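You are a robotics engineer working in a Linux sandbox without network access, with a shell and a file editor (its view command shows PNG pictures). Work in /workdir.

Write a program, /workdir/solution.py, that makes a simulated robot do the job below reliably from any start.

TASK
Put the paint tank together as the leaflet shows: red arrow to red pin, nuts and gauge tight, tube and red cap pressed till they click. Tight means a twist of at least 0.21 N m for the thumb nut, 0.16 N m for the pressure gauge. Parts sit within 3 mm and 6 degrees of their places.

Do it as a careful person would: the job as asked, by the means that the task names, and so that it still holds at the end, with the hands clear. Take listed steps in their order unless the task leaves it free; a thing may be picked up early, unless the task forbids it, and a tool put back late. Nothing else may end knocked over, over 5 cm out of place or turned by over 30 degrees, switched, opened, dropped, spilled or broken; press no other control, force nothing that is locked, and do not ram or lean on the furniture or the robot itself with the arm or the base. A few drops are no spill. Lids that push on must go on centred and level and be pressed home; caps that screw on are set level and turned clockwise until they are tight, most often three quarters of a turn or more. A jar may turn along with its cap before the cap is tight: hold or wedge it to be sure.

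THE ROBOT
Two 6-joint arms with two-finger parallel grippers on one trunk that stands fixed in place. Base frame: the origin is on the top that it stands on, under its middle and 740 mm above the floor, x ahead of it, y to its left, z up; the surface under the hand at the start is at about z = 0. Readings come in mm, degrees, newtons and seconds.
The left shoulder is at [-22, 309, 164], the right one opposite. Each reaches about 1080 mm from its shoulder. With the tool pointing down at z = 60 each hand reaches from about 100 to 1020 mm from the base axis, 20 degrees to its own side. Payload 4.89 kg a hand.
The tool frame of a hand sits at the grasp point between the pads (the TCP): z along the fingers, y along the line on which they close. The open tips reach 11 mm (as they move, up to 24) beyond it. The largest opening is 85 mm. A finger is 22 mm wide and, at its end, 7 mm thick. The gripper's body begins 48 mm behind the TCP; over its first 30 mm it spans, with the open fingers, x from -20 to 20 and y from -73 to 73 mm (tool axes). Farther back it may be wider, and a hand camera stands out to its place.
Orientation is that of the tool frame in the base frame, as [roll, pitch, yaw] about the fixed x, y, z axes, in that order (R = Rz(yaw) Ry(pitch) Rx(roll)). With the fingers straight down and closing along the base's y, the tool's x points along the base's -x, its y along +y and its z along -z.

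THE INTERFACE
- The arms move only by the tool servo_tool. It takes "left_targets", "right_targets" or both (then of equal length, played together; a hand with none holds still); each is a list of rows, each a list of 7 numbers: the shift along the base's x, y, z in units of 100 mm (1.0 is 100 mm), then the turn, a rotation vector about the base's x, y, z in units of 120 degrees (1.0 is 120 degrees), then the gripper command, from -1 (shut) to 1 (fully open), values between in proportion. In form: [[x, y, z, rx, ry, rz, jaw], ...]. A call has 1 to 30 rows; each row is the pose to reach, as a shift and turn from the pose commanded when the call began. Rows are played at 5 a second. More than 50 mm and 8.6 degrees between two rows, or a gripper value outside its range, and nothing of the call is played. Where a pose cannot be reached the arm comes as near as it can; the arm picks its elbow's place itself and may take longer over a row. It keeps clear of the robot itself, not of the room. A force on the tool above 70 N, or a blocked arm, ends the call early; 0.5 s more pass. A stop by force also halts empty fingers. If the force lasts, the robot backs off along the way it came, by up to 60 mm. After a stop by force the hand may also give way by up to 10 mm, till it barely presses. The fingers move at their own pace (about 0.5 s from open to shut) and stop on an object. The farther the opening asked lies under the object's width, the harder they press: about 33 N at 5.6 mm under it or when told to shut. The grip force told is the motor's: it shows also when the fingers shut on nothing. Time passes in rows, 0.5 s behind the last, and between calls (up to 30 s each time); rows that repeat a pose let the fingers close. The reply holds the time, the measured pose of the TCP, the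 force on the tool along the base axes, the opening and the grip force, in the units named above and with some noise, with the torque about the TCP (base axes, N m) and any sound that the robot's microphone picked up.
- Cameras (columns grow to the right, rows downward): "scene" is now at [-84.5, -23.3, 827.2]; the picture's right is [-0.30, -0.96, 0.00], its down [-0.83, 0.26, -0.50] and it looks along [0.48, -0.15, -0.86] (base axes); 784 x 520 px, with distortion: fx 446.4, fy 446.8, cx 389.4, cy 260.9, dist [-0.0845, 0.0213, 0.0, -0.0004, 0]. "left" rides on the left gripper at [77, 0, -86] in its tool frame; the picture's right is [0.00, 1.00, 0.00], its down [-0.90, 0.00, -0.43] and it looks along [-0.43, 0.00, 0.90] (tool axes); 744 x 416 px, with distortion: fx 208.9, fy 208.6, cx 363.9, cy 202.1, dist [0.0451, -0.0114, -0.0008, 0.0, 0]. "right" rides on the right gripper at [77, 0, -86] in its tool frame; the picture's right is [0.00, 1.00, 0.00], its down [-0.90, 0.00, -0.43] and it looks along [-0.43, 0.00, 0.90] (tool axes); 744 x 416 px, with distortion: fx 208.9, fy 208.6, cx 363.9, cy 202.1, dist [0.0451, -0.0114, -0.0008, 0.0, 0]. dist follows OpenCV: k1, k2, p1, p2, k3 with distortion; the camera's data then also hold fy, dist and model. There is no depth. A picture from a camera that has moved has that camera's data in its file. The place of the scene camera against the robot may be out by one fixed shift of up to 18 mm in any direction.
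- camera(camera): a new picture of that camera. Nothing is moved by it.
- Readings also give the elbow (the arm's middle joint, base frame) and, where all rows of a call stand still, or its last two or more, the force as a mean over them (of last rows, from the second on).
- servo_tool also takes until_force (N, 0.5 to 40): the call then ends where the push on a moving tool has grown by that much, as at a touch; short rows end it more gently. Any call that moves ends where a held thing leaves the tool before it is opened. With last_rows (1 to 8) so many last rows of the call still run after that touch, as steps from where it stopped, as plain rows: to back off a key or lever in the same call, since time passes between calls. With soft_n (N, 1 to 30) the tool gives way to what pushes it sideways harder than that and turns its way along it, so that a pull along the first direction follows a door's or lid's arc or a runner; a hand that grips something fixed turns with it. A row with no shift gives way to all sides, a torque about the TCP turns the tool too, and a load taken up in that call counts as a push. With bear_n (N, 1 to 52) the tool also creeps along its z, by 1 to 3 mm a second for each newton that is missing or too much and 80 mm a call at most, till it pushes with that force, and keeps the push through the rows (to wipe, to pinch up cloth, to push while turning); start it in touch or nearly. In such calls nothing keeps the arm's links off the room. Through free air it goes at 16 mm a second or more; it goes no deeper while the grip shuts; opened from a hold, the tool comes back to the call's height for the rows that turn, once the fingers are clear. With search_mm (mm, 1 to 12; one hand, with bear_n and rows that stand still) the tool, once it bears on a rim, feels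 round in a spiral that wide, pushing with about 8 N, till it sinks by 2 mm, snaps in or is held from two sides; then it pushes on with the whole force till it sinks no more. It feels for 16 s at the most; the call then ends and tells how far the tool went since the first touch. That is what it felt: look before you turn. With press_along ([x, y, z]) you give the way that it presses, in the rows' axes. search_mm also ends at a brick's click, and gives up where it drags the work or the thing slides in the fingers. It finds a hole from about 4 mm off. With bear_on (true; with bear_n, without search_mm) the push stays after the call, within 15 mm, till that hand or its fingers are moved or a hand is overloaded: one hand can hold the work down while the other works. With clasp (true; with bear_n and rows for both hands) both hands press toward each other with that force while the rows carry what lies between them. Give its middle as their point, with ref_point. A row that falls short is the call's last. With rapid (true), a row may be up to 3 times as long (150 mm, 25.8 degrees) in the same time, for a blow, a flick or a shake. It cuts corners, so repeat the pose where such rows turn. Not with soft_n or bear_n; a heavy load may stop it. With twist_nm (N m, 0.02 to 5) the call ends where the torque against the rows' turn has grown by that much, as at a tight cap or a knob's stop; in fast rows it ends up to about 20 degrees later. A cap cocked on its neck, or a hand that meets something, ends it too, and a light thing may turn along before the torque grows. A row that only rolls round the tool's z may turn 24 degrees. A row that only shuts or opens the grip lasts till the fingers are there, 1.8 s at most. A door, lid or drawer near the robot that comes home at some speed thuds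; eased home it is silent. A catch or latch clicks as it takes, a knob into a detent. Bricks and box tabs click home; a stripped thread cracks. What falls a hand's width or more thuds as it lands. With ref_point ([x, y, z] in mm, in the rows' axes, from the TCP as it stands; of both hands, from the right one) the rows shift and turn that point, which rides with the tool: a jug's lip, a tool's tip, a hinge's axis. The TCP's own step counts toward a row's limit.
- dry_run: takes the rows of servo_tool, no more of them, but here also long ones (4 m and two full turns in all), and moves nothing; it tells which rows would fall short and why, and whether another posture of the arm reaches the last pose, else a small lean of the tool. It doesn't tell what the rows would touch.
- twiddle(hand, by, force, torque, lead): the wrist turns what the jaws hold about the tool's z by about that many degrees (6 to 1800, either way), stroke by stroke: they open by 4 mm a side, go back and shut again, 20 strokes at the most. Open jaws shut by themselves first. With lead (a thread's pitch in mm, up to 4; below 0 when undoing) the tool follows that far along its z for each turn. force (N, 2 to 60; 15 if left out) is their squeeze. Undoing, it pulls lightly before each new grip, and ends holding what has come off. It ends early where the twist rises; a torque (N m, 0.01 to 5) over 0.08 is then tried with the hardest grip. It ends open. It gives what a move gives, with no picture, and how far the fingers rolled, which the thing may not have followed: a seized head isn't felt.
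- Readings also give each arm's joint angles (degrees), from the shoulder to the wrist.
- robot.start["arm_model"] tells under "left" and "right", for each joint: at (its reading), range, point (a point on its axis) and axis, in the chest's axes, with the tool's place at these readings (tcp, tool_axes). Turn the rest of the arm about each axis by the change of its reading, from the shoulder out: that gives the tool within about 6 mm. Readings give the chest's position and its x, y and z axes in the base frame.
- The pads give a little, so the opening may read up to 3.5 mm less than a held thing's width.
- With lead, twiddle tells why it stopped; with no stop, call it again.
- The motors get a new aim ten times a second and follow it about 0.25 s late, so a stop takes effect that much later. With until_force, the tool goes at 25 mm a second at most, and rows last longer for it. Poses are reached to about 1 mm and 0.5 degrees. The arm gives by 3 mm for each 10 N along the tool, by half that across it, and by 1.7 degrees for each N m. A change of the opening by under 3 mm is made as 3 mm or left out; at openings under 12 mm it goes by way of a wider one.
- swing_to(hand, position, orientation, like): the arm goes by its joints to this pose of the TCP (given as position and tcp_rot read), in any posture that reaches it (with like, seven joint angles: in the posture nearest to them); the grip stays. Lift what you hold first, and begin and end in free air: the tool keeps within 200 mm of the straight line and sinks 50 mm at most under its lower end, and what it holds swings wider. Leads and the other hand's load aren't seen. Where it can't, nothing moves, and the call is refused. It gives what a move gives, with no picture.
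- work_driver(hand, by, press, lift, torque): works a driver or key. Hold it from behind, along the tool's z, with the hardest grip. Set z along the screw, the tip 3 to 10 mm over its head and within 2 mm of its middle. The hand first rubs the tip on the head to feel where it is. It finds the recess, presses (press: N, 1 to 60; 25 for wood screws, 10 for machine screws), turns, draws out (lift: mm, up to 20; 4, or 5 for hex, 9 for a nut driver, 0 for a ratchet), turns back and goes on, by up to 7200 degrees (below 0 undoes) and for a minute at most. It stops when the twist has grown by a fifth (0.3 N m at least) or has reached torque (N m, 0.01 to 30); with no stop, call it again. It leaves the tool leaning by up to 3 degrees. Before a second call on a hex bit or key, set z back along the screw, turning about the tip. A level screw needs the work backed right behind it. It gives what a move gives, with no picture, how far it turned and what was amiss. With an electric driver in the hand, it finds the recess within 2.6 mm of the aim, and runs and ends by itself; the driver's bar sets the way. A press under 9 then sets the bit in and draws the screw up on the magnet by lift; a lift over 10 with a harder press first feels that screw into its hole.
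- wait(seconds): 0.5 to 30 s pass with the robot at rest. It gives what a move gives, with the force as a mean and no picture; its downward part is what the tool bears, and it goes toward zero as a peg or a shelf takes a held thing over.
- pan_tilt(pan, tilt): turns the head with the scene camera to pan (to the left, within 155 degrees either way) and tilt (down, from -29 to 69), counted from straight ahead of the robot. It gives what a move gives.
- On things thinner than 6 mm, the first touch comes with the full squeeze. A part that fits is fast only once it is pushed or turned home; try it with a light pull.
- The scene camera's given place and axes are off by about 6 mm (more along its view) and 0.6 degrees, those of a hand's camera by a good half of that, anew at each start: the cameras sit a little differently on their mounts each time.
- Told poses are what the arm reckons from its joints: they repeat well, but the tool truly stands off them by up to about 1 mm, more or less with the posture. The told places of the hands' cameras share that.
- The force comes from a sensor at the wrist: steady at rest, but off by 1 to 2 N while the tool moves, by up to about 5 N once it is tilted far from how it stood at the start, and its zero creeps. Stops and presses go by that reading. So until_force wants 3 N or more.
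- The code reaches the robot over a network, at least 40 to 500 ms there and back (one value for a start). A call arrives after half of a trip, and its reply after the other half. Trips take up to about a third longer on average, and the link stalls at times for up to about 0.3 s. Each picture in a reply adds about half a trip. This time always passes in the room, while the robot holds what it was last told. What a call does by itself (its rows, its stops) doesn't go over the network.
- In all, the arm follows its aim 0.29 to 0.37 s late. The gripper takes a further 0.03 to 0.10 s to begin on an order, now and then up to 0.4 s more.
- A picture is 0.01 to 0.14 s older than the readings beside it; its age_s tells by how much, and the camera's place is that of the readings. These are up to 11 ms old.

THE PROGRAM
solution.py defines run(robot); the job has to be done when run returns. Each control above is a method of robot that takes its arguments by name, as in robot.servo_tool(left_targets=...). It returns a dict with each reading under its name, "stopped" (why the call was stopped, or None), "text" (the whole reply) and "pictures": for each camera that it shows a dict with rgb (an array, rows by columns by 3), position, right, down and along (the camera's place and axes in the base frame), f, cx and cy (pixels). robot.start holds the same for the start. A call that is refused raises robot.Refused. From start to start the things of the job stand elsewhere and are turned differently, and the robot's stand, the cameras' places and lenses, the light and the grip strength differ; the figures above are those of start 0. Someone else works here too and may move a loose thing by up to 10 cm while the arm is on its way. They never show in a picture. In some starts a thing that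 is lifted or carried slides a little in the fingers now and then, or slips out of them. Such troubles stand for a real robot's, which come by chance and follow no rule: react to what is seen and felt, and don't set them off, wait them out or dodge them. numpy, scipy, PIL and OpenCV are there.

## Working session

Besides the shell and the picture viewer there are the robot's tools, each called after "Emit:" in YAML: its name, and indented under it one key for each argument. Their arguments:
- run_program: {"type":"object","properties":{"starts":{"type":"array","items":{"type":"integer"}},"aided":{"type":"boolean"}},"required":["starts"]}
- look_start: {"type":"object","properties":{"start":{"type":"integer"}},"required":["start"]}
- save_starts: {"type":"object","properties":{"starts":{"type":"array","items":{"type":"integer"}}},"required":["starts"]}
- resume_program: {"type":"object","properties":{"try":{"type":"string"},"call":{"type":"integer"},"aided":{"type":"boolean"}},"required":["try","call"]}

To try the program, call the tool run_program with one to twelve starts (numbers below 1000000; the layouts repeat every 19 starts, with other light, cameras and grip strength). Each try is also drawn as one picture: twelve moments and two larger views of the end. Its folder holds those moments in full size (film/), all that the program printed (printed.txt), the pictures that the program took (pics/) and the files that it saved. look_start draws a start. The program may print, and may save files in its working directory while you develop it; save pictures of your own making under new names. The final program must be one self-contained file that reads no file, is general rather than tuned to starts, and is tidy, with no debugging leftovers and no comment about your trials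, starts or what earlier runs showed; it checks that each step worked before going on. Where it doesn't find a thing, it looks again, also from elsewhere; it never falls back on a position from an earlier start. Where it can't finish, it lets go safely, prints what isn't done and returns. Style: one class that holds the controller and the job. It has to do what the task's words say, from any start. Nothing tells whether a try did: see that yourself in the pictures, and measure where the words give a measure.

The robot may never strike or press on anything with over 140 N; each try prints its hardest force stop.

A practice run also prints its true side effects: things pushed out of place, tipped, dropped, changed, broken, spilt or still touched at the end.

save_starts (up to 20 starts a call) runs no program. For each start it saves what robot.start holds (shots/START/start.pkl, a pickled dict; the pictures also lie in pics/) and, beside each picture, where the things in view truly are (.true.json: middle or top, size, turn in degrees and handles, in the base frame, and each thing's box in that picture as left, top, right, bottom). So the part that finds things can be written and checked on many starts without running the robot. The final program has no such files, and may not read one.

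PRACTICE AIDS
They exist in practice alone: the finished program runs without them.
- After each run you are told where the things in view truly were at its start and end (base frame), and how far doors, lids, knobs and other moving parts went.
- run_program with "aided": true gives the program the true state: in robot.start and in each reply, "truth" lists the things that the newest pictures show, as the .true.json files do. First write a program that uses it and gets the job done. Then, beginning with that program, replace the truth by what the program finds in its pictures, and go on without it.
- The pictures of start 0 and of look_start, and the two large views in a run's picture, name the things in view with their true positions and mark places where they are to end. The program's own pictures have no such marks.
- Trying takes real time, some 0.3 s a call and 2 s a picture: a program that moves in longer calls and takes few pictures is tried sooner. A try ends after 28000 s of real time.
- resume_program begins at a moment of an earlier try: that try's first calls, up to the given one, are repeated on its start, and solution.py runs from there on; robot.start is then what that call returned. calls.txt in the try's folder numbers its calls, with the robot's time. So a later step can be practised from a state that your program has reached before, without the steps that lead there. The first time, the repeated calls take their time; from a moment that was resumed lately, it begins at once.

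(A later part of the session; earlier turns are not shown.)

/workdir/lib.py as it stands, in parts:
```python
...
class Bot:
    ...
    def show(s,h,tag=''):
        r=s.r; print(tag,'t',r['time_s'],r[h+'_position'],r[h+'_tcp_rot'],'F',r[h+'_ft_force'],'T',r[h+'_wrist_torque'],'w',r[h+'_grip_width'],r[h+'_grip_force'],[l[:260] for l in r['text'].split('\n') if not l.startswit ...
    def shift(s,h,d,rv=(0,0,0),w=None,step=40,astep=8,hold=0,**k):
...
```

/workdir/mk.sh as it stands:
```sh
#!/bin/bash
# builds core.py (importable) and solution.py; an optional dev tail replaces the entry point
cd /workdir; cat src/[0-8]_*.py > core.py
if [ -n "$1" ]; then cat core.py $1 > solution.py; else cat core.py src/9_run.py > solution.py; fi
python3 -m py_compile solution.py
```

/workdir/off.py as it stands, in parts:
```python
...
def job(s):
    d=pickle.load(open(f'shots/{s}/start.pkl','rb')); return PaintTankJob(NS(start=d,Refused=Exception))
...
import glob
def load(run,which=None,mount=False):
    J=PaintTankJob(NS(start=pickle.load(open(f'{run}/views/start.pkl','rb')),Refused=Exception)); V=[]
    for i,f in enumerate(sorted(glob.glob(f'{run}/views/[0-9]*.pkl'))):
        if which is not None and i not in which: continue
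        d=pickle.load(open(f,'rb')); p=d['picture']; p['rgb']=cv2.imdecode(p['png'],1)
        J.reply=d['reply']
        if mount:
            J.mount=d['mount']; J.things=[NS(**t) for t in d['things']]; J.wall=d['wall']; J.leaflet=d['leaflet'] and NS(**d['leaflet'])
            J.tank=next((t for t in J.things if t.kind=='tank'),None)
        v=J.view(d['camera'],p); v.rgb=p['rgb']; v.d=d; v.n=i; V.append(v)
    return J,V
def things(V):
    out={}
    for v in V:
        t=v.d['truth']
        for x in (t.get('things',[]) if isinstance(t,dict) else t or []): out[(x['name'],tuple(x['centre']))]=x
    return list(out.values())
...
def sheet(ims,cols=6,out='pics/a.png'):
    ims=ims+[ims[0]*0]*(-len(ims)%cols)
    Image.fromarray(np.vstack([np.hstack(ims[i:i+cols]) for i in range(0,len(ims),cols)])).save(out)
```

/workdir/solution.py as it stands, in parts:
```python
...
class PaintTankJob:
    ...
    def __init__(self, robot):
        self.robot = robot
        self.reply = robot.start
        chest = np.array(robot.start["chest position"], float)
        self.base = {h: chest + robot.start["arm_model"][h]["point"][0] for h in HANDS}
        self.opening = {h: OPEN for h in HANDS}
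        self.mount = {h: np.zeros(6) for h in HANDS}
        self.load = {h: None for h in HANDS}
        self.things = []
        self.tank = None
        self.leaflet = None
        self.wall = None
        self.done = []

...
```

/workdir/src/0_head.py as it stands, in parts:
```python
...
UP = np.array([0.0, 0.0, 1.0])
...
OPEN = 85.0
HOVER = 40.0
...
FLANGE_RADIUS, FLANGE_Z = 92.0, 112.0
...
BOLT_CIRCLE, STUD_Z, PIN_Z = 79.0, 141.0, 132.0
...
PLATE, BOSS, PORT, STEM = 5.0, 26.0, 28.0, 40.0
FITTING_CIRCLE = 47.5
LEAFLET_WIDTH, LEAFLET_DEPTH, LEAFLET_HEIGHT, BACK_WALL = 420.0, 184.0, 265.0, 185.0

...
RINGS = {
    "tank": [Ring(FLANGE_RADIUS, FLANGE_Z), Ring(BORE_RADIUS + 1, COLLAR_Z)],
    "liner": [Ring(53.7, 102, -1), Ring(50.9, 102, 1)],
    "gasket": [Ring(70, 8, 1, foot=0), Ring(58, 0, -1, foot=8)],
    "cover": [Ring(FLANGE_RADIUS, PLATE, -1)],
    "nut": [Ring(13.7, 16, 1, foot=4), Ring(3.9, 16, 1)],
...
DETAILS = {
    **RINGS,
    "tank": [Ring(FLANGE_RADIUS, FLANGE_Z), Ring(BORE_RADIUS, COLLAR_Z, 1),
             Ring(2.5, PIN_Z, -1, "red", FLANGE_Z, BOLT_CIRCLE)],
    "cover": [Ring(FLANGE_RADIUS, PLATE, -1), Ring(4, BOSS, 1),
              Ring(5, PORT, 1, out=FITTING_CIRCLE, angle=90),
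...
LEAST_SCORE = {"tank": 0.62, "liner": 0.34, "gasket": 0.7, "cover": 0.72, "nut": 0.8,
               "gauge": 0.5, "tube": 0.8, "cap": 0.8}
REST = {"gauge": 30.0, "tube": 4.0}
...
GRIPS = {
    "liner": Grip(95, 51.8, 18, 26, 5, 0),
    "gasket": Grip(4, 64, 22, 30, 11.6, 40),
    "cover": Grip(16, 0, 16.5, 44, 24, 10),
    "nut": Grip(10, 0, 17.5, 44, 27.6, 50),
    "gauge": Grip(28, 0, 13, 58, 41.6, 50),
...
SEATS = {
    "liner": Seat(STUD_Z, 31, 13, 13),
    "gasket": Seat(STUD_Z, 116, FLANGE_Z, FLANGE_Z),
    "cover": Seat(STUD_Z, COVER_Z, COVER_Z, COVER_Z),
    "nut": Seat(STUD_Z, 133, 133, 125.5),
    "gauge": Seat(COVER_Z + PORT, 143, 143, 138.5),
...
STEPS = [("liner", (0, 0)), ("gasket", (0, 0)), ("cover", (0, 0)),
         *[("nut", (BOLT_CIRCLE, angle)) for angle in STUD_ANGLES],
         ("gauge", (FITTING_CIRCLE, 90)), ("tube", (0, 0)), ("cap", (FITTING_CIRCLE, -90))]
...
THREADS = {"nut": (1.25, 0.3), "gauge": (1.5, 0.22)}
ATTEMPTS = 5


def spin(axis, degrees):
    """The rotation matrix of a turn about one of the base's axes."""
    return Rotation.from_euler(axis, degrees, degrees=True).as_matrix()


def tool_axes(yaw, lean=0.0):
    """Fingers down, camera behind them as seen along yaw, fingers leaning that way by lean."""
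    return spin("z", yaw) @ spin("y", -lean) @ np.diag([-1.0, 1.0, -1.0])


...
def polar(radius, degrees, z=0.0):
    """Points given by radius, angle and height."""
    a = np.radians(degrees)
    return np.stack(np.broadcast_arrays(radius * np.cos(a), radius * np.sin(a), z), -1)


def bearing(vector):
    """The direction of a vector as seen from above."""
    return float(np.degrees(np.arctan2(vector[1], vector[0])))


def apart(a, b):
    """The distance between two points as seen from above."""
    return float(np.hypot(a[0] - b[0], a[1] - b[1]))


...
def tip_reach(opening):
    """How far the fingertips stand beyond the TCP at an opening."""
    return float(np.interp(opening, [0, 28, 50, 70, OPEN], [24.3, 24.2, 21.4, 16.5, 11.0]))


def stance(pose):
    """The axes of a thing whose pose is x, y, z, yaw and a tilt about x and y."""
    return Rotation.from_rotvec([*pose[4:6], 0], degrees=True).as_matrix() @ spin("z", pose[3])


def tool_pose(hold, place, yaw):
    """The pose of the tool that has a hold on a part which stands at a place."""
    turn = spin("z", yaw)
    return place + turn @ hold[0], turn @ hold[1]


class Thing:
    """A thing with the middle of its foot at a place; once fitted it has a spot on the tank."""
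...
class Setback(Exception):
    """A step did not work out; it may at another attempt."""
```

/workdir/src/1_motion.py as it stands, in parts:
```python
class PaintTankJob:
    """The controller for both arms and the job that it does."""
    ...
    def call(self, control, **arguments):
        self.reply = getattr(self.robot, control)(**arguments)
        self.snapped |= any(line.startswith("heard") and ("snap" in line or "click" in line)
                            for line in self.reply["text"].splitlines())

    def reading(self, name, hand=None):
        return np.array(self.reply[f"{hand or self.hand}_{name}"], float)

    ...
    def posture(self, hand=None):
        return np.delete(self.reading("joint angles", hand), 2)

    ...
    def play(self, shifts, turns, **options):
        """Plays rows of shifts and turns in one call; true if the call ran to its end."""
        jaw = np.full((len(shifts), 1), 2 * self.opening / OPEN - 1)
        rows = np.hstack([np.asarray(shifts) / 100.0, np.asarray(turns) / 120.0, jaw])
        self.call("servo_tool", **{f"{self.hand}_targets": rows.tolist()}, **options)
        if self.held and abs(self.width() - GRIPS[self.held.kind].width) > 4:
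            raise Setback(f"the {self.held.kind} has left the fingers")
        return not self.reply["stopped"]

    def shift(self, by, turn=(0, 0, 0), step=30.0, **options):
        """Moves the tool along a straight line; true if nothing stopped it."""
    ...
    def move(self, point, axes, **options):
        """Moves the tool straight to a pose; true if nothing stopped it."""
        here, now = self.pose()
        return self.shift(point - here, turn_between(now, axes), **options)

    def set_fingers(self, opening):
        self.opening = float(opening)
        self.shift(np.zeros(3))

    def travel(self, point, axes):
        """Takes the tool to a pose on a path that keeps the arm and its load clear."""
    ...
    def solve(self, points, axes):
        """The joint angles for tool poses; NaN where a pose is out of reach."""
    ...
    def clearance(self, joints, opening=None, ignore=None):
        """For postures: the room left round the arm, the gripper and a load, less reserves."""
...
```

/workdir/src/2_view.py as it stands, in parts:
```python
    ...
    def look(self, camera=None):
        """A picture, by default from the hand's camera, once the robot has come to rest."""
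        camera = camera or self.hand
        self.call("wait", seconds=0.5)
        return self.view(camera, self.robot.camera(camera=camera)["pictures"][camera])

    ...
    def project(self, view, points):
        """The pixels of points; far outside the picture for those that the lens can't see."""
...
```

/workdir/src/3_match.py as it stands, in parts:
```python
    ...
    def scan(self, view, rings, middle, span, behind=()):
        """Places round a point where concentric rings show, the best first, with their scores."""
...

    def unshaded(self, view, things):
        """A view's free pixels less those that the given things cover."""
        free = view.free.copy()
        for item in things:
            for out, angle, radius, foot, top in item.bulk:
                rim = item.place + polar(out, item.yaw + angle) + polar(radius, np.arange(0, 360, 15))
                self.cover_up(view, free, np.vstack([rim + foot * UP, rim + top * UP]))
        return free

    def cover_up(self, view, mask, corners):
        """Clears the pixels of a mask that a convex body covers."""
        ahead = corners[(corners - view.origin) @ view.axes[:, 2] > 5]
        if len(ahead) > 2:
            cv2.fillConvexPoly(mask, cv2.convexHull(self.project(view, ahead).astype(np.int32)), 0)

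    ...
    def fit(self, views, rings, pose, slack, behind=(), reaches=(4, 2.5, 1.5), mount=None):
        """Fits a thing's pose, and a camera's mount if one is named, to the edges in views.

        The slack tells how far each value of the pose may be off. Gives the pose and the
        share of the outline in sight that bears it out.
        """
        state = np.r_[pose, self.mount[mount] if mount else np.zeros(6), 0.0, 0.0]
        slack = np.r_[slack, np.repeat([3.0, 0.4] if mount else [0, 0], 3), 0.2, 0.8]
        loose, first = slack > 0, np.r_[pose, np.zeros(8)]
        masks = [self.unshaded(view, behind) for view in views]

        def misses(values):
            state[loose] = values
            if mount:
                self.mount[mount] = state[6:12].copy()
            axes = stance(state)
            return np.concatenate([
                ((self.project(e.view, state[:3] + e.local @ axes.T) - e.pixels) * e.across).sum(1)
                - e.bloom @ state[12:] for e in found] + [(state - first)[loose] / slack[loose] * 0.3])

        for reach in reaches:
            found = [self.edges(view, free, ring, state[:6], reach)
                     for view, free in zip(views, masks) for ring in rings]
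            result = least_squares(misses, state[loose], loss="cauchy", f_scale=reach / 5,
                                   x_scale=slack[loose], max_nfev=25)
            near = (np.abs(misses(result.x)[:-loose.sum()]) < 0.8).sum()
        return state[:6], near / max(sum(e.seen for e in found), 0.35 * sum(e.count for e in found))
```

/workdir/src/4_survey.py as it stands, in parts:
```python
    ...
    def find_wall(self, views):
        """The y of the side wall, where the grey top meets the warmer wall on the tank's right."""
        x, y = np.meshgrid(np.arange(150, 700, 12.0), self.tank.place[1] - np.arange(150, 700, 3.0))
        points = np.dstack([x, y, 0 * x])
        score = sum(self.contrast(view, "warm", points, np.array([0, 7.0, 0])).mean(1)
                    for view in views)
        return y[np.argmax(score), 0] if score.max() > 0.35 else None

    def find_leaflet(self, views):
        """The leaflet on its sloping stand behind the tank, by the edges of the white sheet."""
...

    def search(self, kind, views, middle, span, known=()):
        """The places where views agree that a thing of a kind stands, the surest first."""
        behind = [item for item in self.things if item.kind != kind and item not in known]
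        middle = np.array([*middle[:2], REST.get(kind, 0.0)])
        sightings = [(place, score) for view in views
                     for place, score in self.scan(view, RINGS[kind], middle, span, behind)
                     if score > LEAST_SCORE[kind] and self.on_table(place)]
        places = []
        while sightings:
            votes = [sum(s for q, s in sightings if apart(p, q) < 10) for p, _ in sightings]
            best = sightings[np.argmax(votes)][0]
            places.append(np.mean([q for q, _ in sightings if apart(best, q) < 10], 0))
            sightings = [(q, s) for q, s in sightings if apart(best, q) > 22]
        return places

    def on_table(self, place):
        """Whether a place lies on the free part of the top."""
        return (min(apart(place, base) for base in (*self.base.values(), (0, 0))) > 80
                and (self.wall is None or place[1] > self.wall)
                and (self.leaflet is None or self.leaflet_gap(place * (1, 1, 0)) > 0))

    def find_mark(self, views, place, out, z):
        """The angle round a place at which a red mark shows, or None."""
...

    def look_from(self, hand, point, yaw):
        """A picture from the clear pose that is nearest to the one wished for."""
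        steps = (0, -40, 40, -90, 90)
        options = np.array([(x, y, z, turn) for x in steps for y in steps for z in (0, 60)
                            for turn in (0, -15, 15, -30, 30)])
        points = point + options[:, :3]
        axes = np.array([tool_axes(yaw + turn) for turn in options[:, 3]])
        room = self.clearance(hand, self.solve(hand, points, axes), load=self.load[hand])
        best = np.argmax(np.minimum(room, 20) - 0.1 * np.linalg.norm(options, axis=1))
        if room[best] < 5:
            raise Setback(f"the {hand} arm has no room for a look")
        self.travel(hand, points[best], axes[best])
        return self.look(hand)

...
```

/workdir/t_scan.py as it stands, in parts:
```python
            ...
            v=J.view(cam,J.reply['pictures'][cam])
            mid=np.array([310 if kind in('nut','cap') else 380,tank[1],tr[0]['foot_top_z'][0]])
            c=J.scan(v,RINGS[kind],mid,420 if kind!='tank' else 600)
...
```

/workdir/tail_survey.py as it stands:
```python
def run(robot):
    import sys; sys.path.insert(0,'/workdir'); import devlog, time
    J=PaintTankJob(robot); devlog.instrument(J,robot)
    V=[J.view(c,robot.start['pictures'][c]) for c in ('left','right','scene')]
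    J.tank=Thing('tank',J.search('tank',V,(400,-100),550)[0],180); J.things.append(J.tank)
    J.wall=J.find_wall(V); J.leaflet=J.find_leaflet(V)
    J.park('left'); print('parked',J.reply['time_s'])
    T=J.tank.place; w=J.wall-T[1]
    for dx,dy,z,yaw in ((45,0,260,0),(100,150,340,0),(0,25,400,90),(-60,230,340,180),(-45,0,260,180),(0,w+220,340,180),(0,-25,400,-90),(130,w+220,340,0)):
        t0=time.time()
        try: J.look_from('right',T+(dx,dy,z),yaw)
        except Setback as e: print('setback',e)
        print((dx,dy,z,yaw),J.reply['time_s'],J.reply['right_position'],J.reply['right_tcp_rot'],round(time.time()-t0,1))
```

```bash
cd /workdir && python3 - <<'E'
m=open('src/1_motion.py').read()
m=m.replace('''        if self.held and abs(self.width() - GRIPS[self.held.kind].width) > 4:
            raise Setback(f"the {self.held.kind} has left the fingers")
        return not self.reply["stopped"]
''','''        if self.held and not self.grips(self.held):
            kind, self.held = self.held.kind, None
            raise Setback(f"the {kind} has left the fingers")
        return not self.reply["stopped"]

    def grips(self, item):
        """Whether the fingers stand as wide as they do on a part."""
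        width = GRIPS[item.kind].width
        return abs(self.width() - width) < min(4, 0.6 * width)
''')
open('src/1_motion.py','w').write(m)
s=open('src/3_match.py').read()
s=s.replace('''    def unshaded(self, view, things):
        """A view's free pixels less those that the given things cover."""
        free = view.free.copy()
        for item in things:
            for out, angle, radius, foot, top in item.bulk:
                rim = item.place + polar(out, item.yaw + angle) + polar(radius, np.arange(0, 360, 15))
                self.cover_up(view, free, np.vstack([rim + foot * UP, rim + top * UP]))
        return free
''','''    def unshaded(self, view, things, level=0.0):
        """A view's free pixels less those that things cover with what stands above a level."""
        free = view.free.copy()
        for item in things:
            for out, angle, radius, foot, top in item.bulk:
                foot = max(foot, level - item.place[2])
                rim = item.place + polar(out, item.yaw + angle) + polar(radius, np.arange(0, 360, 15))
                if top > foot:
                    self.cover_up(view, free, np.vstack([rim + foot * UP, rim + top * UP]))
        return free
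''')
s=s.replace('''        masks = [self.unshaded(view, behind) for view in views]''','''        level = pose[2] + min(min(ring.top, ring.top if ring.foot is None else ring.foot)
                              for ring in rings)
        masks = [self.unshaded(view, behind, level + 1) for view in views]''')
open('src/3_match.py','w').write(s)
s=open('src/4_survey.py').read()
a=s.index('    def search('); b=s.index('    def on_table')
s=s[:a]+'''    def search(self, kind, views, middle, span, behind=()):
        """The places where views agree that a thing of a kind stands, the surest first."""
        sightings = [(place, score) for view in views
                     for place, score in self.scan(view, RINGS[kind], middle, span, behind)
                     if score > LEAST_SCORE[kind] and self.on_table(place)]
        places = []
        while sightings:
            votes = [sum(s for q, s in sightings if apart(p, q) < 10) for p, _ in sightings]
            best = sightings[np.argmax(votes)][0]
            places.append(np.mean([q for q, _ in sightings if apart(best, q) < 10], 0))
            sightings = [(q, s) for q, s in sightings if apart(best, q) > 22]
        return places

'''+s[b:]
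a=s.index('    def look_from(')
s=s[:a]+'''    def measure(self, item, views, place, yaw, slack):
        """A thing's pose near a place as the views show it, or None if they don't."""
        behind = [other for other in self.things + [self.held] if other not in (item, None)
                  and (item.kind, other.kind) != ("liner", "tank")]
        pose, support = self.fit(views, DETAILS[item.kind], (*place, yaw, 0, 0), slack, behind)
        return pose if support > 0.5 and apart(pose, place) < 8 else None

    def locate(self, item, views, span):
        """Finds a standing thing again within a span of where it was; true if it shows."""
        mark = {"tank": (BOLT_CIRCLE, np.linspace(FLANGE_Z, PIN_Z, 6)),
                "cover": (ARROW_CIRCLE + np.linspace(-5, 5, 5), PLATE)}.get(item.kind)
        others = [other for other in self.things if other.kind == item.kind and other is not item]
        found = [place for place in self.search(item.kind, views, item.place, span)
                 if all(apart(place, other.place) > 15 for other in others)]
        for place in [*found[:3], item.place]:
            yaw = self.find_mark(views, place, *mark) if mark else None
            pose = self.measure(item, views, place, item.yaw if yaw is None else yaw,
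                                (3, 3, 0, 2 * bool(mark), 0, 0))
            if pose is not None:
                item.place, item.yaw = pose[:3], pose[3]
                self.place_block()
                return True
        return False

    def place_block(self):
        """Puts the block that holds the gauge and the tube where those two are."""
        gauge, tube = self.loose("gauge"), self.loose("tube")
        if gauge and tube and abs(apart(gauge[0].place, tube[0].place) - BLOCK_PITCH) < 10:
            self.block.yaw = bearing(tube[0].place - gauge[0].place)
        if tube:
            self.block.place = tube[0].place * (1, 1, 0) - polar(BLOCK_PITCH / 2, self.block.yaw)

    def loose(self, kind):
        return [item for item in self.things if item.kind == kind and item.spot is None]

    def fitted(self, kind):
        return [item for item in self.things if item.kind == kind and item.spot is not None]

    def on_tank(self, spot, z):
        return self.tank.place + polar(spot[0], self.tank.yaw + spot[1], z)

    def follow_tank(self, views, span=20):
        """Finds the tank again, by its cover once that is on; true if it shows."""
        guide = (self.fitted("cover") or [self.tank])[0]
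        if not self.locate(guide, views, span):
            return False
        self.tank.place, self.tank.yaw = guide.place * (1, 1, 0), guide.yaw
        for item in self.things:
            if item.spot is not None:
                item.place, item.yaw = self.on_tank(item.spot, item.place[2]), guide.yaw
        return True

    def look_from(self, point, yaw):
        """A picture from the clear pose that is nearest to the one wished for."""
        steps = (0, -40, 40, -90, 90)
        options = np.array([(x, y, z, turn) for x in steps for y in steps for z in (0, 60)
                            for turn in (0, -15, 15, -30, 30)])
        points = point + options[:, :3]
        axes = np.array([tool_axes(yaw + turn) for turn in options[:, 3]])
        room = self.clearance(self.solve(points, axes))
        best = np.argmax(np.minimum(room, 20) - 0.1 * np.linalg.norm(options, axis=1))
        if room[best] < 5:
            raise Setback("the arm has no room for a look")
        self.travel(points[best], axes[best])
        return self.look()

    def tour(self):
        """Pictures of the whole top, from above the tank and from both of its sides."""
        side = self.wall - self.tank.place[1] + 220
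        self.set_fingers(OPEN)
        views = []
        for x, y, z, yaw in ((45, 0, 260, 0), (100, 150, 340, 0), (0, 25, 400, 90),
                             (-60, 230, 340, 180), (-45, 0, 260, 180), (0, side, 340, 180),
                             (0, -25, 400, -90), (130, side, 340, 0)):
            try:
                views.append(self.look_from(self.tank.place + (x, y, z), yaw))
            except Setback as trouble:
                print(f"a view is left out: {trouble}")
        return views

    def park(self):
        """Takes the hand up and out of the way."""
        inward = 0 if self.hand == "left" else 130
        self.travel(self.base[self.hand] * (1, 1, 0) + (330, inward, 450), tool_axes(0))

    def calibrate(self, views):
        """Finds how the hand's camera sits on its mount, from views of the tank at several yaws."""
        self.mount[self.hand] = np.zeros(6)
        marks = [(view, self.project(view, place + FLANGE_Z * UP)) for view in views
                 for place in self.search("tank", [view], self.tank.place, 40)[:1]]
        if len(marks) < 3:
            raise Setback("the hand's camera doesn't see the tank")

        def misses(values):
            self.mount[self.hand] = values[2:]
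            return np.concatenate([self.project(view, np.r_[values[:2], FLANGE_Z]) - pixel
                                   for view, pixel in marks] + [values[2:5] / 4, values[5:] / 0.5])

        rough = least_squares(misses, np.r_[self.tank.place[:2], np.zeros(6)], loss="soft_l1").x
        self.mount[self.hand], self.tank.place = rough[2:], np.r_[rough[:2], 0]
        pin = self.find_mark(views, self.tank.place, BOLT_CIRCLE, np.linspace(FLANGE_Z, PIN_Z, 6))
        if pin is None:
            raise Setback("the red pin is not to be seen")
        pose, support = self.fit(views, DETAILS["tank"], (*self.tank.place, pin, 0, 0),
                                 (5, 5, 0, 3, 0, 0), mount=self.hand)
        if support < 0.5:
            raise Setback("the views of the tank disagree")
        self.tank.place, self.tank.yaw = pose[:3], pose[3]

    def take_stock(self, views):
        """Finds all parts that are still to be fitted."""
        self.things = [self.tank] + [item for item in self.things if item.spot is not None]
        for kind in ("liner", "cover", "gasket", "tube", "gauge", "nut", "cap"):
            missing = sum(step[0] == kind for step in STEPS) - len(self.fitted(kind))
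            middle = np.array([*self.tank.place[:2], REST.get(kind, 0.0)])
            for place in self.search(kind, views, middle, 420, self.things) if missing else ():
                item = Thing(kind, place)
                if len(self.loose(kind)) < missing and self.locate(item, views, 12):
                    self.things.append(item)
        self.place_block()
        self.things.append(self.block)

    def survey(self):
        """Finds the tank and the room round it, sets up the hand's camera, and takes stock."""
        views = [self.view(*named) for named in self.robot.start["pictures"].items()]
        self.tank = Thing("tank", self.search("tank", views, np.array([400.0, -100, 0]), 550)[0])
        self.block = Thing("block", (0, 0, 0))
        self.things = [self.tank]
        self.wall, self.leaflet = self.find_wall(views), self.find_leaflet(views)
        self.hand = "left"
        self.park()
        self.hand = "right"
        views = self.tour()
        self.calibrate(views)
        self.wall, self.leaflet = self.find_wall(views), self.find_leaflet(views)
        self.take_stock(views)

'''
open('src/4_survey.py','w').write(s)
h=open('src/0_head.py').read()
h=h.replace('FITTING_CIRCLE = 47.5\n','FITTING_CIRCLE, ARROW_CIRCLE = 47.5, 60.0\nBLOCK_PITCH = 70.0\n')
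h=h.replace('ATTEMPTS = 5\n','''ATTEMPTS = 5
''')
open('src/0_head.py','w').write(h)
E
cat > src/5_handle.py <<'E'
    # ------------------------------------------------------------------ handling a part

    @staticmethod
    def holds(kind):
        """The ways to hold a part: what each costs, and the tool's pose in the part's frame."""
        grip = GRIPS[kind]
        for lean in range(-grip.lean, grip.lean + 1, 10):
            slant = np.radians(abs(lean))
            corner = (tip_reach(grip.width) - grip.depth) * np.cos(slant) + 11 * np.sin(slant)
            contact = np.array([grip.out, 0, max(grip.height, corner + 2)])
            for yaw in (90, -90) if grip.out or kind == "cover" else (90,):
                axes = spin("y", 3 * (kind == "liner")) @ tool_axes(yaw, lean)
                yield 0.06 * abs(lean) + 0.05 * max(lean, 0), (contact - grip.depth * axes[:, 2], axes)

    def approach(self, item, hold, place, yaw, rises, opening):
        """The merit of the best way to hold a part at a place, and the part's yaw for it."""
        yaws = np.array([yaw]) if item.kind == "cover" else yaw + np.arange(0, 360, 10.0)
        turns = spin("z", yaws[:, None])
        postures = [self.solve(place + turns @ hold[0] + rise * UP, turns @ hold[1]) for rise in rises]
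        room = self.clearance(np.vstack(postures), opening, item).reshape(len(rises), -1).min(0)
        roll = np.nan_to_num(np.abs(postures[0][:, 5]) + 0.3 * np.abs(
            postures[0][:, 5] - self.posture()[5]))
        merit = np.minimum(room, 6) + 0.05 * np.minimum(room, 25) - 0.003 * roll
        return merit.max(), yaws[np.argmax(merit)]

    def seat_approach(self, item, hold, spot):
        """The same for a part's seat, which lies at a radius and an angle on the tank."""
        seat = SEATS[item.kind]
        return self.approach(item, hold, self.on_tank(spot, seat.free), self.tank.yaw,
                             (10, seat.rim + HOVER - seat.free), GRIPS[item.kind].opening)

    def choose_hold(self, item, spot):
        """The hold that suits both where a part lies and where it goes: merit, hold and yaw."""
        options = []
        for cost, hold in self.holds(item.kind):
            merit, yaw = self.approach(item, hold, item.place, item.yaw, (0, 25, HOVER + 15),
                                       GRIPS[item.kind].opening)
            merit = min(merit, self.seat_approach(item, hold, spot)[0])
            options.append((merit - cost, hold, yaw))
        return max(options, key=lambda option: option[0])

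    def pick(self, item, spot):
        """Takes up a part, after a last look at it from close by."""
        grip = GRIPS[item.kind]
        self.set_fingers(grip.opening)
        for _ in range(3):
            planned = item.place
            _, hold, yaw = self.choose_hold(item, spot)
            self.travel(*tool_pose(hold, item.place + HOVER * UP, yaw))
            if not self.locate(item, [self.look()], 40):
                raise Setback(f"the {item.kind} is not where it was")
            yaw = item.yaw if item.kind == "cover" else yaw
            if apart(item.place, planned) < 4:
                break
        self.move(*tool_pose(hold, item.place + HOVER * UP, yaw))
        if not self.move(*tool_pose(hold, item.place, yaw), step=5, until_force=8):
            raise Setback(f"something is in the way to the {item.kind}")
        self.set_fingers(0)
        if not self.grips(item):
            raise Setback(f"the fingers missed the {item.kind}")
        self.things.remove(item)
        point, axes = self.pose()
        self.held, self.hold = item, ((point - item.place) @ spin("z", yaw), spin("z", -yaw) @ axes)
        self.look()
        self.shift(UP * (HOVER + 15), step=12)

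    def held_pose(self):
        """The pose of the held part, by the tool's pose and the hold."""
        point, axes = self.pose()
        own = axes @ self.hold[1].T
        tilt = np.degrees(np.cross(UP, own[:, 2]))
        upright = Rotation.from_rotvec(-tilt, degrees=True).as_matrix() @ own
        self.held.place = point - own @ self.hold[0]
        self.held.yaw = bearing(upright[:, 0])
        return np.r_[self.held.place, self.held.yaw, tilt[:2]]

    def regard(self, view):
        """Measures how the part sits in the fingers."""
        kind = self.held.kind
        wide = kind in ("liner", "gasket", "cover")
        slack = (3, 3, 3, 2 * (kind == "cover"), 2, 2) if wide else (2, 2, 0, 0, 0, 0)
        pose, support = self.fit([view], DETAILS[kind], self.held_pose(), slack)
        if support > 0.5:
            point, axes = self.pose()
            self.hold = (point - pose[:3]) @ stance(pose), stance(pose).T @ axes
        self.held_pose()

    def seek_tank(self):
        """Looks for the tank from beside it, where the held part doesn't hide it."""
        point, axes = self.pose()
        for side in sorted((190, -190), key=lambda s: -apart(point + s * axes[:, 1], self.base[self.hand])):
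            beside = self.tank.place + side * axes[:, 1] + UP * (point[2] + 50)
            view = self.look_from(beside, bearing(axes[:, 1]) - 90)
            self.held_pose()
            if self.follow_tank([view], 130):
                return
        raise Setback("the tank is not to be seen")

    def bring(self, spot):
        """Carries the held part over its seat and measures both; gives the part's yaw there."""
        item, sought = self.held, False
        for _ in range(4):
            planned = self.on_tank(spot, SEATS[item.kind].rim + HOVER)
            yaw = self.seat_approach(item, self.hold, spot)[1]
            self.travel(*tool_pose(self.hold, planned, yaw))
            view = self.look()
            self.regard(view)
            if not (self.follow_tank([view]) or sought):
                self.seek_tank()
                sought = True
            elif apart(planned, self.on_tank(spot, 0)) < 6:
                return self.tank.yaw if item.kind == "cover" else yaw
        raise Setback("the tank doesn't keep its place")

    def insert(self, spot, yaw):
        """Lowers the held part into its seat, and tries close by where it meets the rim."""
        seat = SEATS[self.held.kind]
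        nudges = [np.zeros(3), *polar(1, np.arange(0, 360, 60)), *polar(2, np.arange(15, 360, 30))]
        for nudge in nudges:
            self.move(*tool_pose(self.hold, self.on_tank(spot, seat.rim + 3) + nudge, yaw), step=12)
            self.move(*tool_pose(self.hold, self.on_tank(spot, seat.free - 3) + nudge, yaw),
                      step=2, until_force=4)
            foot = self.held_pose()[2]
            if foot < min(seat.free + 4, (seat.free + seat.rim) / 2):
                return
            self.shift(UP * (seat.rim + 3 - foot), step=12)
        raise Setback(f"the {self.held.kind} doesn't go into its seat")

    def release(self):
        """Lets go of the held part and lifts the hand off it."""
        item, self.held = self.held, None
        self.things.append(item)
        self.set_fingers(GRIPS[item.kind].opening)
        self.shift(UP * HOVER, step=12)

E
cat > src/6_job.py <<'E'
    # ------------------------------------------------------------------ the steps

    def inspect(self, item, reach, opening):
        """Looks at a fitted part from straight above, and gives how far it is off its spot.

        The hand is left over it so that it can come down to a reach above the part's foot.
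        """
        hold = (UP * reach, tool_axes(90))
        self.set_fingers(max(opening, GRIPS[item.kind].opening))
        yaw = self.approach(item, hold, item.place, self.tank.yaw, (0, HOVER), opening)[1]
        self.travel(*tool_pose(hold, item.place + HOVER * UP, yaw))
        view = self.look()
        if not self.follow_tank([view]):
            raise Setback("the tank is not where it was")
        wide = item.spot == (0, 0) and item.kind != "tube"
        pose = self.measure(item, [view], item.place, item.yaw, (3, 3, 2, 0, 2, 2) if wide else (0.2, 0.2, 4, 0, 0, 0))
        if pose is None:
            raise Setback(f"the {item.kind} is not to be seen in its seat")
        item.place[2] = pose[2]
        return pose

    def screw(self, item):
        """Turns a part down its thread until it is tight."""
        grip, (lead, torque) = GRIPS[item.kind], THREADS[item.kind]
        reach = grip.height + grip.depth
        self.inspect(item, reach, grip.opening)
        axes = self.pose()[1]
        self.move(item.place + UP * (reach + HOVER), axes)
        if not self.move(item.place + UP * reach, axes, step=5, until_force=8):
            raise Setback(f"something is in the way to the {item.kind}")
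        tight = False
        for _ in range(5):
            self.call("twiddle", hand=self.hand, by=1800, force=20, torque=torque, lead=lead)
            tight = "rose to the torque" in self.reply["text"]
            if tight:
                break
        self.set_fingers(grip.opening)
        self.shift(UP * HOVER, step=12)
        item.place[2] = SEATS[item.kind].home
        if not tight or self.inspect(item, reach, grip.opening)[2] > SEATS[item.kind].home + 2:
            raise Setback(f"the {item.kind} is not tight")

    def press(self, item):
        """Presses a part with the shut fingertips until it clicks."""
        reach = item.bulk[-1][-1] + tip_reach(0)
        self.inspect(item, reach, 0)
        if self.snapped:
            return
        self.set_fingers(0)
        axes = self.pose()[1]
        self.move(item.place + UP * (reach + 8), axes, step=12)
        self.shift(-16 * UP, step=2, until_force=4)
        for _ in range(14):
            if self.snapped or self.reading("ft_force")[2] > 55:
                break
            self.shift(-2 * UP)
        self.shift(UP * HOVER, step=12)
        if not self.snapped:
            raise Setback(f"the {item.kind} doesn't click")
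        item.place[2] = SEATS[item.kind].home

    def install(self, kind, spot):
        """Fetches a part and sets it into its seat."""
        if not self.held:
            if not self.loose(kind):
                raise Setback(f"no {kind} is to be seen")
            self.pick(max(self.loose(kind), key=lambda item: self.choose_hold(item, spot)[0]), spot)
        item, self.snapped = self.held, False
        self.insert(spot, self.bring(spot))
        self.release()
        item.spot, item.place, item.yaw = spot, self.on_tank(spot, SEATS[kind].rest), self.tank.yaw
        return item

    def do_step(self, kind, spot):
        """One step of the leaflet, from wherever an earlier attempt has left it."""
        there = [item for item in self.fitted(kind) if item.spot == spot]
        item = there[0] if there else self.install(kind, spot)
        if kind in THREADS:
            self.screw(item)
        elif kind in ("tube", "cap"):
            self.press(item)
        else:
            self.inspect(item, 200 - item.place[2], OPEN)

    def recover(self):
        """Gets the hand clear after a setback and, if it is empty, looks at everything anew."""
        if not self.held:
            self.set_fingers(min(self.width() + 12, OPEN))
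        self.shift(UP * HOVER, step=12)
        if not self.held:
            views = self.tour()
            self.follow_tank(views, 130)
            self.take_stock(views)

    def work(self):
        self.survey()
        while self.steps:
            for attempt in range(ATTEMPTS):
                try:
                    if attempt:
                        self.recover()
                    self.do_step(*self.steps[0])
                    break
                except Setback as trouble:
                    print(f"setback: {trouble}")
            else:
                break
            self.steps.pop(0)
        self.park()
        print("not done:", self.steps)

E
cat > src/9_run.py <<'E'

def run(robot):
    PaintTankJob(robot).work()
E
./mk.sh && python3 - <<'E'
from off import *
import time
np.set_printoptions(precision=1,suppress=True,linewidth=200)
for run in sorted(glob.glob('runs/015_*')):
    J,V=load(run); T=things(V); t0=time.time()
    J.tank=Thing('tank',J.search('tank',V[:3],np.array([400.,-100,0]),550)[0]); J.things=[J.tank]; J.block=Thing('block',(0,0,0))
    R=V[3:]
    J.calibrate(R); J.wall,J.leaflet=J.find_wall(R),J.find_leaflet(R); print(run,J.wall-J.tank.place[1],J.leaflet.place,J.leaflet.yaw,time.time()-t0)
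    J.take_stock(R); print(time.time()-t0)
    for it in J.things:
        t=min(T,key=lambda t:apart(t['centre'],it.place)); print('   ',it.kind,it.place,round(it.yaw,1),t['name'],it.place[:2]-t['centre'][:2],t['yaw'])
E
```

```text
runs/015_start1 -410.99999999999994 [ 542.7 -219.6    0. ] 3.0 1.2047419548034668
7.151531219482422
    tank [ 328.7 -145.6    0. ] 180.0 paint tank [ 0.7 -0.6] -90.0
    liner [ 458.1 -339.3    0. ] 0.0 tank liner [ 0.1 -1.3] -90.0
    cover [373.4  94.3   0. ] 180.8 tank cover [ 0.4 -0.7] -89.0
    gasket [ 313.6 -332.2    0. ] 0.0 rubber gasket [ 0.6 -1.2] -92.0
    tube [ 501.4 -503.4    4. ] 0.0 pickup tube [ 0.4 -0.4] -103.0
    gauge [ 433.4 -488.6   30. ] 0.0 pressure gauge [ 0.4 -0.6] -103.0
    nut [ 474.7 -175.4    0. ] 0.0 thumb nut [ 0.7 -0.4] 81.0
    nut [460.6 -67.5   0. ] 0.0 thumb nut [ 0.6 -0.5] 84.0
    nut [157.2 177.6   0. ] 0.0 thumb nut [ 1.2 -0.4] -59.0
    nut [ 199.6 -110.5    0. ] 0.0 thumb nut [ 0.6 -0.5] 168.0
    cap [ 121.9 -271.9    0. ] 0.0 regulator cap [0.9 0.1] 147.0
    block [ 467.2 -495.9    0. ] -12.3 fitting block [ 0.2 -0.9] -103.0
runs/015_start13 -411.00000000000006 [ 550.4 -389.2    0. ] 2.0 1.0937285423278809
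6.1755757331848145
    tank [ 328.4 -345.2    0. ] 179.6 paint tank [ 0.4 -0.2] -90.0
    liner [ 446.8 -539.5    0. ] 0.0 tank liner [-0.2 -0.5] -89.0
    cover [ 426.1 -128.     0. ] 178.7 tank cover [1.1 0. ] -91.0
    gasket [ 286.9 -530.4    0. ] 0.0 rubber gasket [-0.1 -0.4] -95.0
    tube [ 403.9 -664.4    4. ] 0.0 pickup tube [-0.1 -0.4] -71.0
    gauge [ 337.6 -687.5   30. ] 0.0 pressure gauge [-0.4 -1.5] -71.0
    nut [ 258.1 -106.6    0. ] 0.0 thumb nut [ 1.1 -0.6] -26.0
    nut [ 191.9 -411.2    0. ] 0.0 thumb nut [-0.1 -0.2] -142.0
    nut [ 202.  -188.2    0. ] 0.0 thumb nut [ 1.  -0.2] -179.0
    nut [  78.1 -105.6    0. ] 0.0 thumb nut [1.1 0.4] 167.0
    cap [ 110.2 -614.9    0. ] 0.0 regulator cap [-0.8 -0.9] -97.0
    block [ 370.9 -675.9    0. ] 19.2 fitting block [-0.1 -0.9] -71.0
runs/015_start2 -408.0 [ 552.  -314.8    0. ] 0.0 1.0264432430267334
5.928552627563477
    tank [ 328.  -244.8    0. ] 180.1 paint tank [0.  0.2] -90.0
    liner [ 454.7 -433.4    0. ] 0.0 tank liner [-0.3  0.6] -105.0
    cover [415. -34.   0.] 186.3 tank cover [0. 0.] -84.0
    gasket [ 303.2 -439.3    0. ] 0.0 rubber gasket [0.2 0.7] -90.0
    tube [ 475.5 -561.6    4. ] 0.0 pickup tube [-0.5  1.4] -84.0
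    gauge [ 406.5 -569.7   30. ] 0.0 pressure gauge [-0.5  1.3] -84.0
    nut [ 467.8 -224.8    0. ] 0.0 thumb nut [-0.2  0.2] 163.0
    nut [ 450.7 -171.     0. ] 0.0 thumb nut [-0.3 -0. ] 81.0
    nut [ 498.5 -174.     0. ] 0.0 thumb nut [-0.5  0. ] -35.0
    nut [265.   -3.5   0. ] 0.0 thumb nut [-0.  -0.5] -1.0
    cap [ 151.4 -312.2    0. ] 0.0 regulator cap [-0.6 -0.2] -110.0
    block [ 440.7 -565.6    0. ] 6.7 fitting block [-1.3  1.4] -84.0
runs/015_start6 -410.99999999999994 [ 544.1 -447.6    0. ] 0.0 1.0598528385162354
6.133645296096802
    tank [ 328.1 -445.6    0. ] 180.0 paint tank [ 0.1 -0.6] -90.0
    liner [ 394.1 -621.4    0. ] 0.0 tank liner [ 0.1 -0.4] -100.0
    cover [ 436.3 -224.7    0. ] 179.5 tank cover [0.3 0.3] -91.0
    gasket [ 182.4 -706.1    0. ] 0.0 rubber gasket [ 0.4 -1.1] -26.0
    tube [ 449.6 -794.8    4. ] 0.0 pickup tube [-0.4 -0.8] -86.0
    gauge [ 380.2 -800.5   30. ] 0.0 pressure gauge [ 0.2 -1.5] -86.0
    nut [ 282.9 -240.5    0. ] 0.0 thumb nut [-0.1 -0.5] 172.0
    nut [ 291.6 -124.3    0. ] 0.0 thumb nut [-0.4 -0.3] 173.0
    nut [ 260.2 -296.8    0. ] 0.0 thumb nut [ 0.2 -0.8] 92.0
    nut [ 176.3 -347.8    0. ] 0.0 thumb nut [ 0.3 -0.8] 70.0
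    cap [ 621.2 -704.6    0. ] 0.0 regulator cap [ 0.2 -0.6] 64.0
    block [ 414.7 -797.6    0. ] 4.7 fitting block [-0.3 -0.6] -86.0
```

```bash
cd /workdir
cat > devlog.py <<'E'
import pickle, os, time, traceback, copy, cv2, numpy as np
def instrument(job, robot, trace=('pick','bring','insert','release','inspect','screw','press','recover','seek_tank','take_stock','regard','locate')):
    """saves every view with its readings, for offline work, and prints a trace"""
    np.set_printoptions(precision=1,suppress=True,linewidth=220)
    os.makedirs('views',exist_ok=True); n=[0]; old=job.view; calls=[0]
    log=open('log.txt','w')
    def say(*a): print(*a,file=log,flush=True)
    job.say=say
    def state(): return copy.deepcopy({k:(v if k not in('things','tank','block','leaflet','held') else None) for k,v in vars(job).items() if not callable(v) and k not in('robot','reply')})
    def th(t): return t and dict(vars(t))
    def view(camera,picture):
        v=old(camera,picture)
        r={k:x for k,x in job.reply.items() if k not in('pictures','arm_model')}
        p={k:x for k,x in picture.items() if k!='rgb'}; p['png']=cv2.imencode('.png',picture['rgb'])[1]
        who=[f.name for f in traceback.extract_stack() if f.filename.endswith('solution.py')]
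        pickle.dump(dict(camera=camera,picture=p,reply=r,state=state(),who=who,things=[th(t) for t in job.things],held=th(job.held),leaflet=th(job.leaflet),truth=last.get('truth'),call=calls[0]),open('views/%03d.pkl'%n[0],'wb')); v.n=n[0]
        t=last.get('truth'); t=t.get('things',[]) if isinstance(t,dict) else t or []
        k=job.held.kind if job.held else job.steps[0][0] if job.steps else 'tank'
        say('      view',n[0],'call',calls[0],who[-3:-1],[(x['name'][-5:],x['centre'][:2],x['foot_top_z'][0],x['yaw'],x['tilt']) for x in t if 'paint tank' in x['name'] or (k in x['name'] and (k!='nut' or np.hypot(*(np.array(x['centre'][:2])-r['right_position'][:2]))<60))])
        n[0]+=1
        return v
    last={}
    class Wrap:
        def __getattr__(s,a):
            f=getattr(robot,a)
            if a in('start','Refused'): return f
            def g(**k):
                r=f(**k); calls[0]+=1
                if a=='camera': last['truth']=r.get('truth'); return r
                extra=[l[:150] for l in r['text'].split('\n') if l and not l.startswith(('left_','right_','left joints','right joints','chest','head','time_s'))]
                if extra: say('      call',calls[0],a,r['time_s'],r['right_position'],'F',r['right_ft_force'],'w',r['right_grip_width'],[e.replace('the force on the tool changed by as much as was asked','TOUCH').split('; the commanded')[0] for e in extra])
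                return r
            return g
    job.robot=Wrap(); job.view=view
    def wrap(name):
        f=getattr(job,name)
        def g(*a,**k):
            tag=[getattr(x,'kind',x) for x in a if isinstance(x,(tuple,str,float,int)) or hasattr(x,'kind')]
            h0=job.held and job.held_pose()
            if name not in('regard','locate'): say('%s %s call %d t %.0f'%(name,tag,calls[0],job.reply['time_s']))
            try: r=f(*a,**k)
            except Exception as e: say('   !!',name,repr(e)); raise
            if name=='regard': say('   regard',h0,'->',job.held_pose()-h0)
            if name=='locate' and len(a[1])==1: say('   locate',a[0].kind,r,a[0].place,round(a[0].yaw,1))
            if name=='inspect': say('   inspect',r,'off',None if r is None else np.array(r[:2])-job.on_tank(a[0].spot,0)[:2])
            if name=='pick': say('   hold lean %.0f'%np.degrees(np.arcsin(-job.hold[1][2,0])),'w',job.width(),job.posture())
            if name=='insert': say('   foot',job.held_pose(),job.reading('ft_force'))
            if name=='take_stock': say('  ',[(t.kind,*t.place[:2].round().astype(int).tolist()) for t in job.things])
            return r
        setattr(job,name,g)
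    for name in trace:
        if hasattr(job,name): wrap(name)
    pickle.dump({k:x for k,x in robot.start.items() if k!='pictures'},open('views/start.pkl','wb'))
E
cat > tail_dev.py <<'E'

def run(robot):
    import sys; sys.path.insert(0,'/workdir'); import devlog
    J=PaintTankJob(robot)
    J.screw=lambda item: J.inspect(item, GRIPS[item.kind].height+GRIPS[item.kind].depth, GRIPS[item.kind].opening)
    devlog.instrument(J,robot)
    J.work()
E
python3 - <<'E'
s=open('/workdir/off.py').read()
a=s.index('def load('); b=s.index('def things(')
s=s[:a]+'''def mk(d):
    if d is None: return None
    t=Thing(d['kind'],d['place'],d['yaw']); vars(t).update(d); return t
def restore(J,d):
    J.reply=d['reply']; vars(J).update(copy.deepcopy(d['state'])); J.things=[mk(copy.deepcopy(t)) for t in d['things']]; J.held=mk(copy.deepcopy(d['held'])); J.leaflet=mk(d['leaflet'])
    J.tank=next((t for t in J.things if t.kind=='tank'),None); J.block=next((t for t in J.things if t.kind=='block'),Thing('block',(0,0,0)))
import copy
def load(run,which=None,mount=True):
    J=PaintTankJob(NS(start=pickle.load(open(f'{run}/views/start.pkl','rb')),Refused=Exception)); V=[]
    for i,f in enumerate(sorted(glob.glob(f'{run}/views/[0-9]*.pkl'))):
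        if which is not None and i not in which: continue
        d=pickle.load(open(f,'rb')); p=d['picture']; p['rgb']=cv2.imdecode(p['png'],1)
        J.reply=d['reply']
        if mount and 'state' in d: restore(J,d)
        v=J.view(d['camera'],p); v.rgb=p['rgb']; v.d=d; v.n=i; V.append(v)
    return J,V
def raw(run,which,cols=2):
    J,V=load(run,which); sheet([cv2.putText(v.rgb.copy(),str(v.n),(5,20),0,.7,(0,255,0),2) for v in V],cols)
'''+s[b:]
open('/workdir/off.py','w').write(s)
E
./mk.sh tail_dev.py && echo built
```

```text
built
```

Emit:
run_program:
  starts: [1,2]
  aided: true

```text
start 1: the program ran to its end; ended at 1296 s after 753 calls; force stops 0; side effects: tank tube is still touched; picture: runs/016_start1/film.png
truly, at the start (base frame, mm): tank liner middle [458.0, -338.0, 51.0], turned -90.0 degrees; rubber gasket middle [313.0, -331.0, 4.0], turned -92.0 degrees; tank cover middle [373.0, 95.0, 20.0], turned -89.0 degrees; thumb nut middle [460.0, -67.0, 8.0], turned 84.0 degrees; thumb nut middle [199.0, -110.0, 8.0], turned 168.0 degrees; thumb nut middle [156.0, 178.0, 8.0], turned -59.0 degrees; thumb nut middle [474.0, -175.0, 8.0], turned 81.0 degrees; pressure gauge middle [433.0, -488.0, 49.0], turned -103.0 degrees; pickup tube middle [501.0, -503.0, 77.0], turned -103.0 degrees; regulator cap middle [121.0, -272.0, 10.0], turned 147.0 degrees; leaflet middle [637.0, -216.0, 133.0], turned -88.0 degrees; paint tank middle [328.0, -145.0, 71.0], turned -90.0 degrees; fitting block middle [467.0, -495.0, 20.0], turned -103.0 degrees
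truly, at the end (base frame, mm): tank liner middle [328.0, -146.0, 63.0], turned -2.0 degrees; rubber gasket middle [327.0, -146.0, 116.0], turned -73.0 degrees; tank cover middle [329.0, -145.0, 140.0], turned -90.0 degrees; thumb nut middle [272.0, -201.0, 141.0], turned -135.0 degrees; thumb nut middle [383.0, -201.0, 141.0], turned -137.0 degrees; thumb nut middle [272.0, -89.0, 141.0], turned 150.0 degrees; thumb nut middle [383.0, -89.0, 141.0], turned -29.0 degrees; pressure gauge middle [329.0, -192.0, 161.0], turned -173.0 degrees; pickup tube middle [425.0, -290.0, 390.0], turned -170.0 degrees; regulator cap middle [121.0, -272.0, 10.0], turned 147.0 degrees; mangled spike middle [438.0, 460.0, 46.0], turned -90.0 degrees; mangled spike middle [258.0, 460.0, 46.0], turned -90.0 degrees; short shutter middle [348.0, 600.0, 67.0], turned -90.0 degrees; paint tank middle [327.0, -145.0, 71.0], turned -90.0 degrees; leaflet middle [637.0, -216.0, 133.0], turned -88.0 degrees
setback: the cover has left the fingers
setback: the tank is not where it was
setback: the tank is not where it was
setback: the nut is not where it was
setback: the tube doesn't go into its seat
setback: the tube doesn't go into its seat
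setback: the tube doesn't go into its seat
setback: the tube doesn't go into its seat
setback: the tube doesn't go into its seat
not done: [('tube', (0, 0)), ('cap', (47.5, -90))]

start 2: the program ran to its end; ended at 502 s after 315 calls; force stops 2, the hardest at 70 N; side effects: none; picture: runs/016_start2/film.png
truly, at the start (base frame, mm): tank liner middle [455.0, -434.0, 51.0], turned -105.0 degrees; rubber gasket middle [303.0, -440.0, 4.0], turned -90.0 degrees; tank cover middle [415.0, -34.0, 20.0], turned -84.0 degrees; thumb nut middle [468.0, -225.0, 8.0], turned 163.0 degrees; thumb nut middle [499.0, -174.0, 8.0], turned -35.0 degrees; thumb nut middle [265.0, -3.0, 8.0], turned -1.0 degrees; thumb nut middle [451.0, -171.0, 8.0], turned 81.0 degrees; pressure gauge middle [407.0, -571.0, 49.0], turned -84.0 degrees; pickup tube middle [476.0, -563.0, 77.0], turned -84.0 degrees; regulator cap middle [152.0, -312.0, 10.0], turned -110.0 degrees; fitting block middle [442.0, -567.0, 20.0], turned -84.0 degrees; paint tank middle [328.0, -245.0, 71.0], turned -90.0 degrees; leaflet middle [649.0, -316.0, 133.0], turned -91.0 degrees
truly, at the end (base frame, mm): tank liner middle [327.0, -243.0, 63.0], turned -78.0 degrees; rubber gasket middle [328.0, -244.0, 116.0], turned 40.0 degrees; tank cover middle [328.0, -243.0, 140.0], turned -90.0 degrees; thumb nut middle [468.0, -225.0, 8.0], turned 163.0 degrees; thumb nut middle [499.0, -174.0, 8.0], turned -35.0 degrees; thumb nut middle [265.0, -3.0, 8.0], turned -1.0 degrees; thumb nut middle [451.0, -171.0, 8.0], turned 81.0 degrees; pressure gauge middle [407.0, -571.0, 49.0], turned -84.0 degrees; pickup tube middle [476.0, -563.0, 77.0], turned -84.0 degrees; regulator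 cap middle [152.0, -312.0, 10.0], turned -110.0 degrees; short shutter middle [348.0, 500.0, 67.0], turned -90.0 degrees; mangled spike middle [438.0, 360.0, 46.0], turned -90.0 degrees; paint tank middle [328.0, -245.0, 71.0], turned -90.0 degrees; mangled spike middle [258.0, 360.0, 46.0], turned -90.0 degrees; leaflet middle [649.0, -316.0, 133.0], turned -91.0 degrees; leaflet middle [642.0, 500.0, 133.0], turned -90.0 degrees
setback: the cover doesn't go into its seat
setback: the cover doesn't go into its seat
setback: the cover has left the fingers
setback: no cover is to be seen
setback: no cover is to be seen
not done: [('cover', (0, 0)), ('nut', (79.0, 45.0)), ('nut', (79.0, 225.0)), ('nut', (79.0, 135.0)), ('nut', (79.0, 315.0)), ('gauge', (47.5, 90)), ('tube', (0, 0)), ('cap', (47.5, -90))]
```

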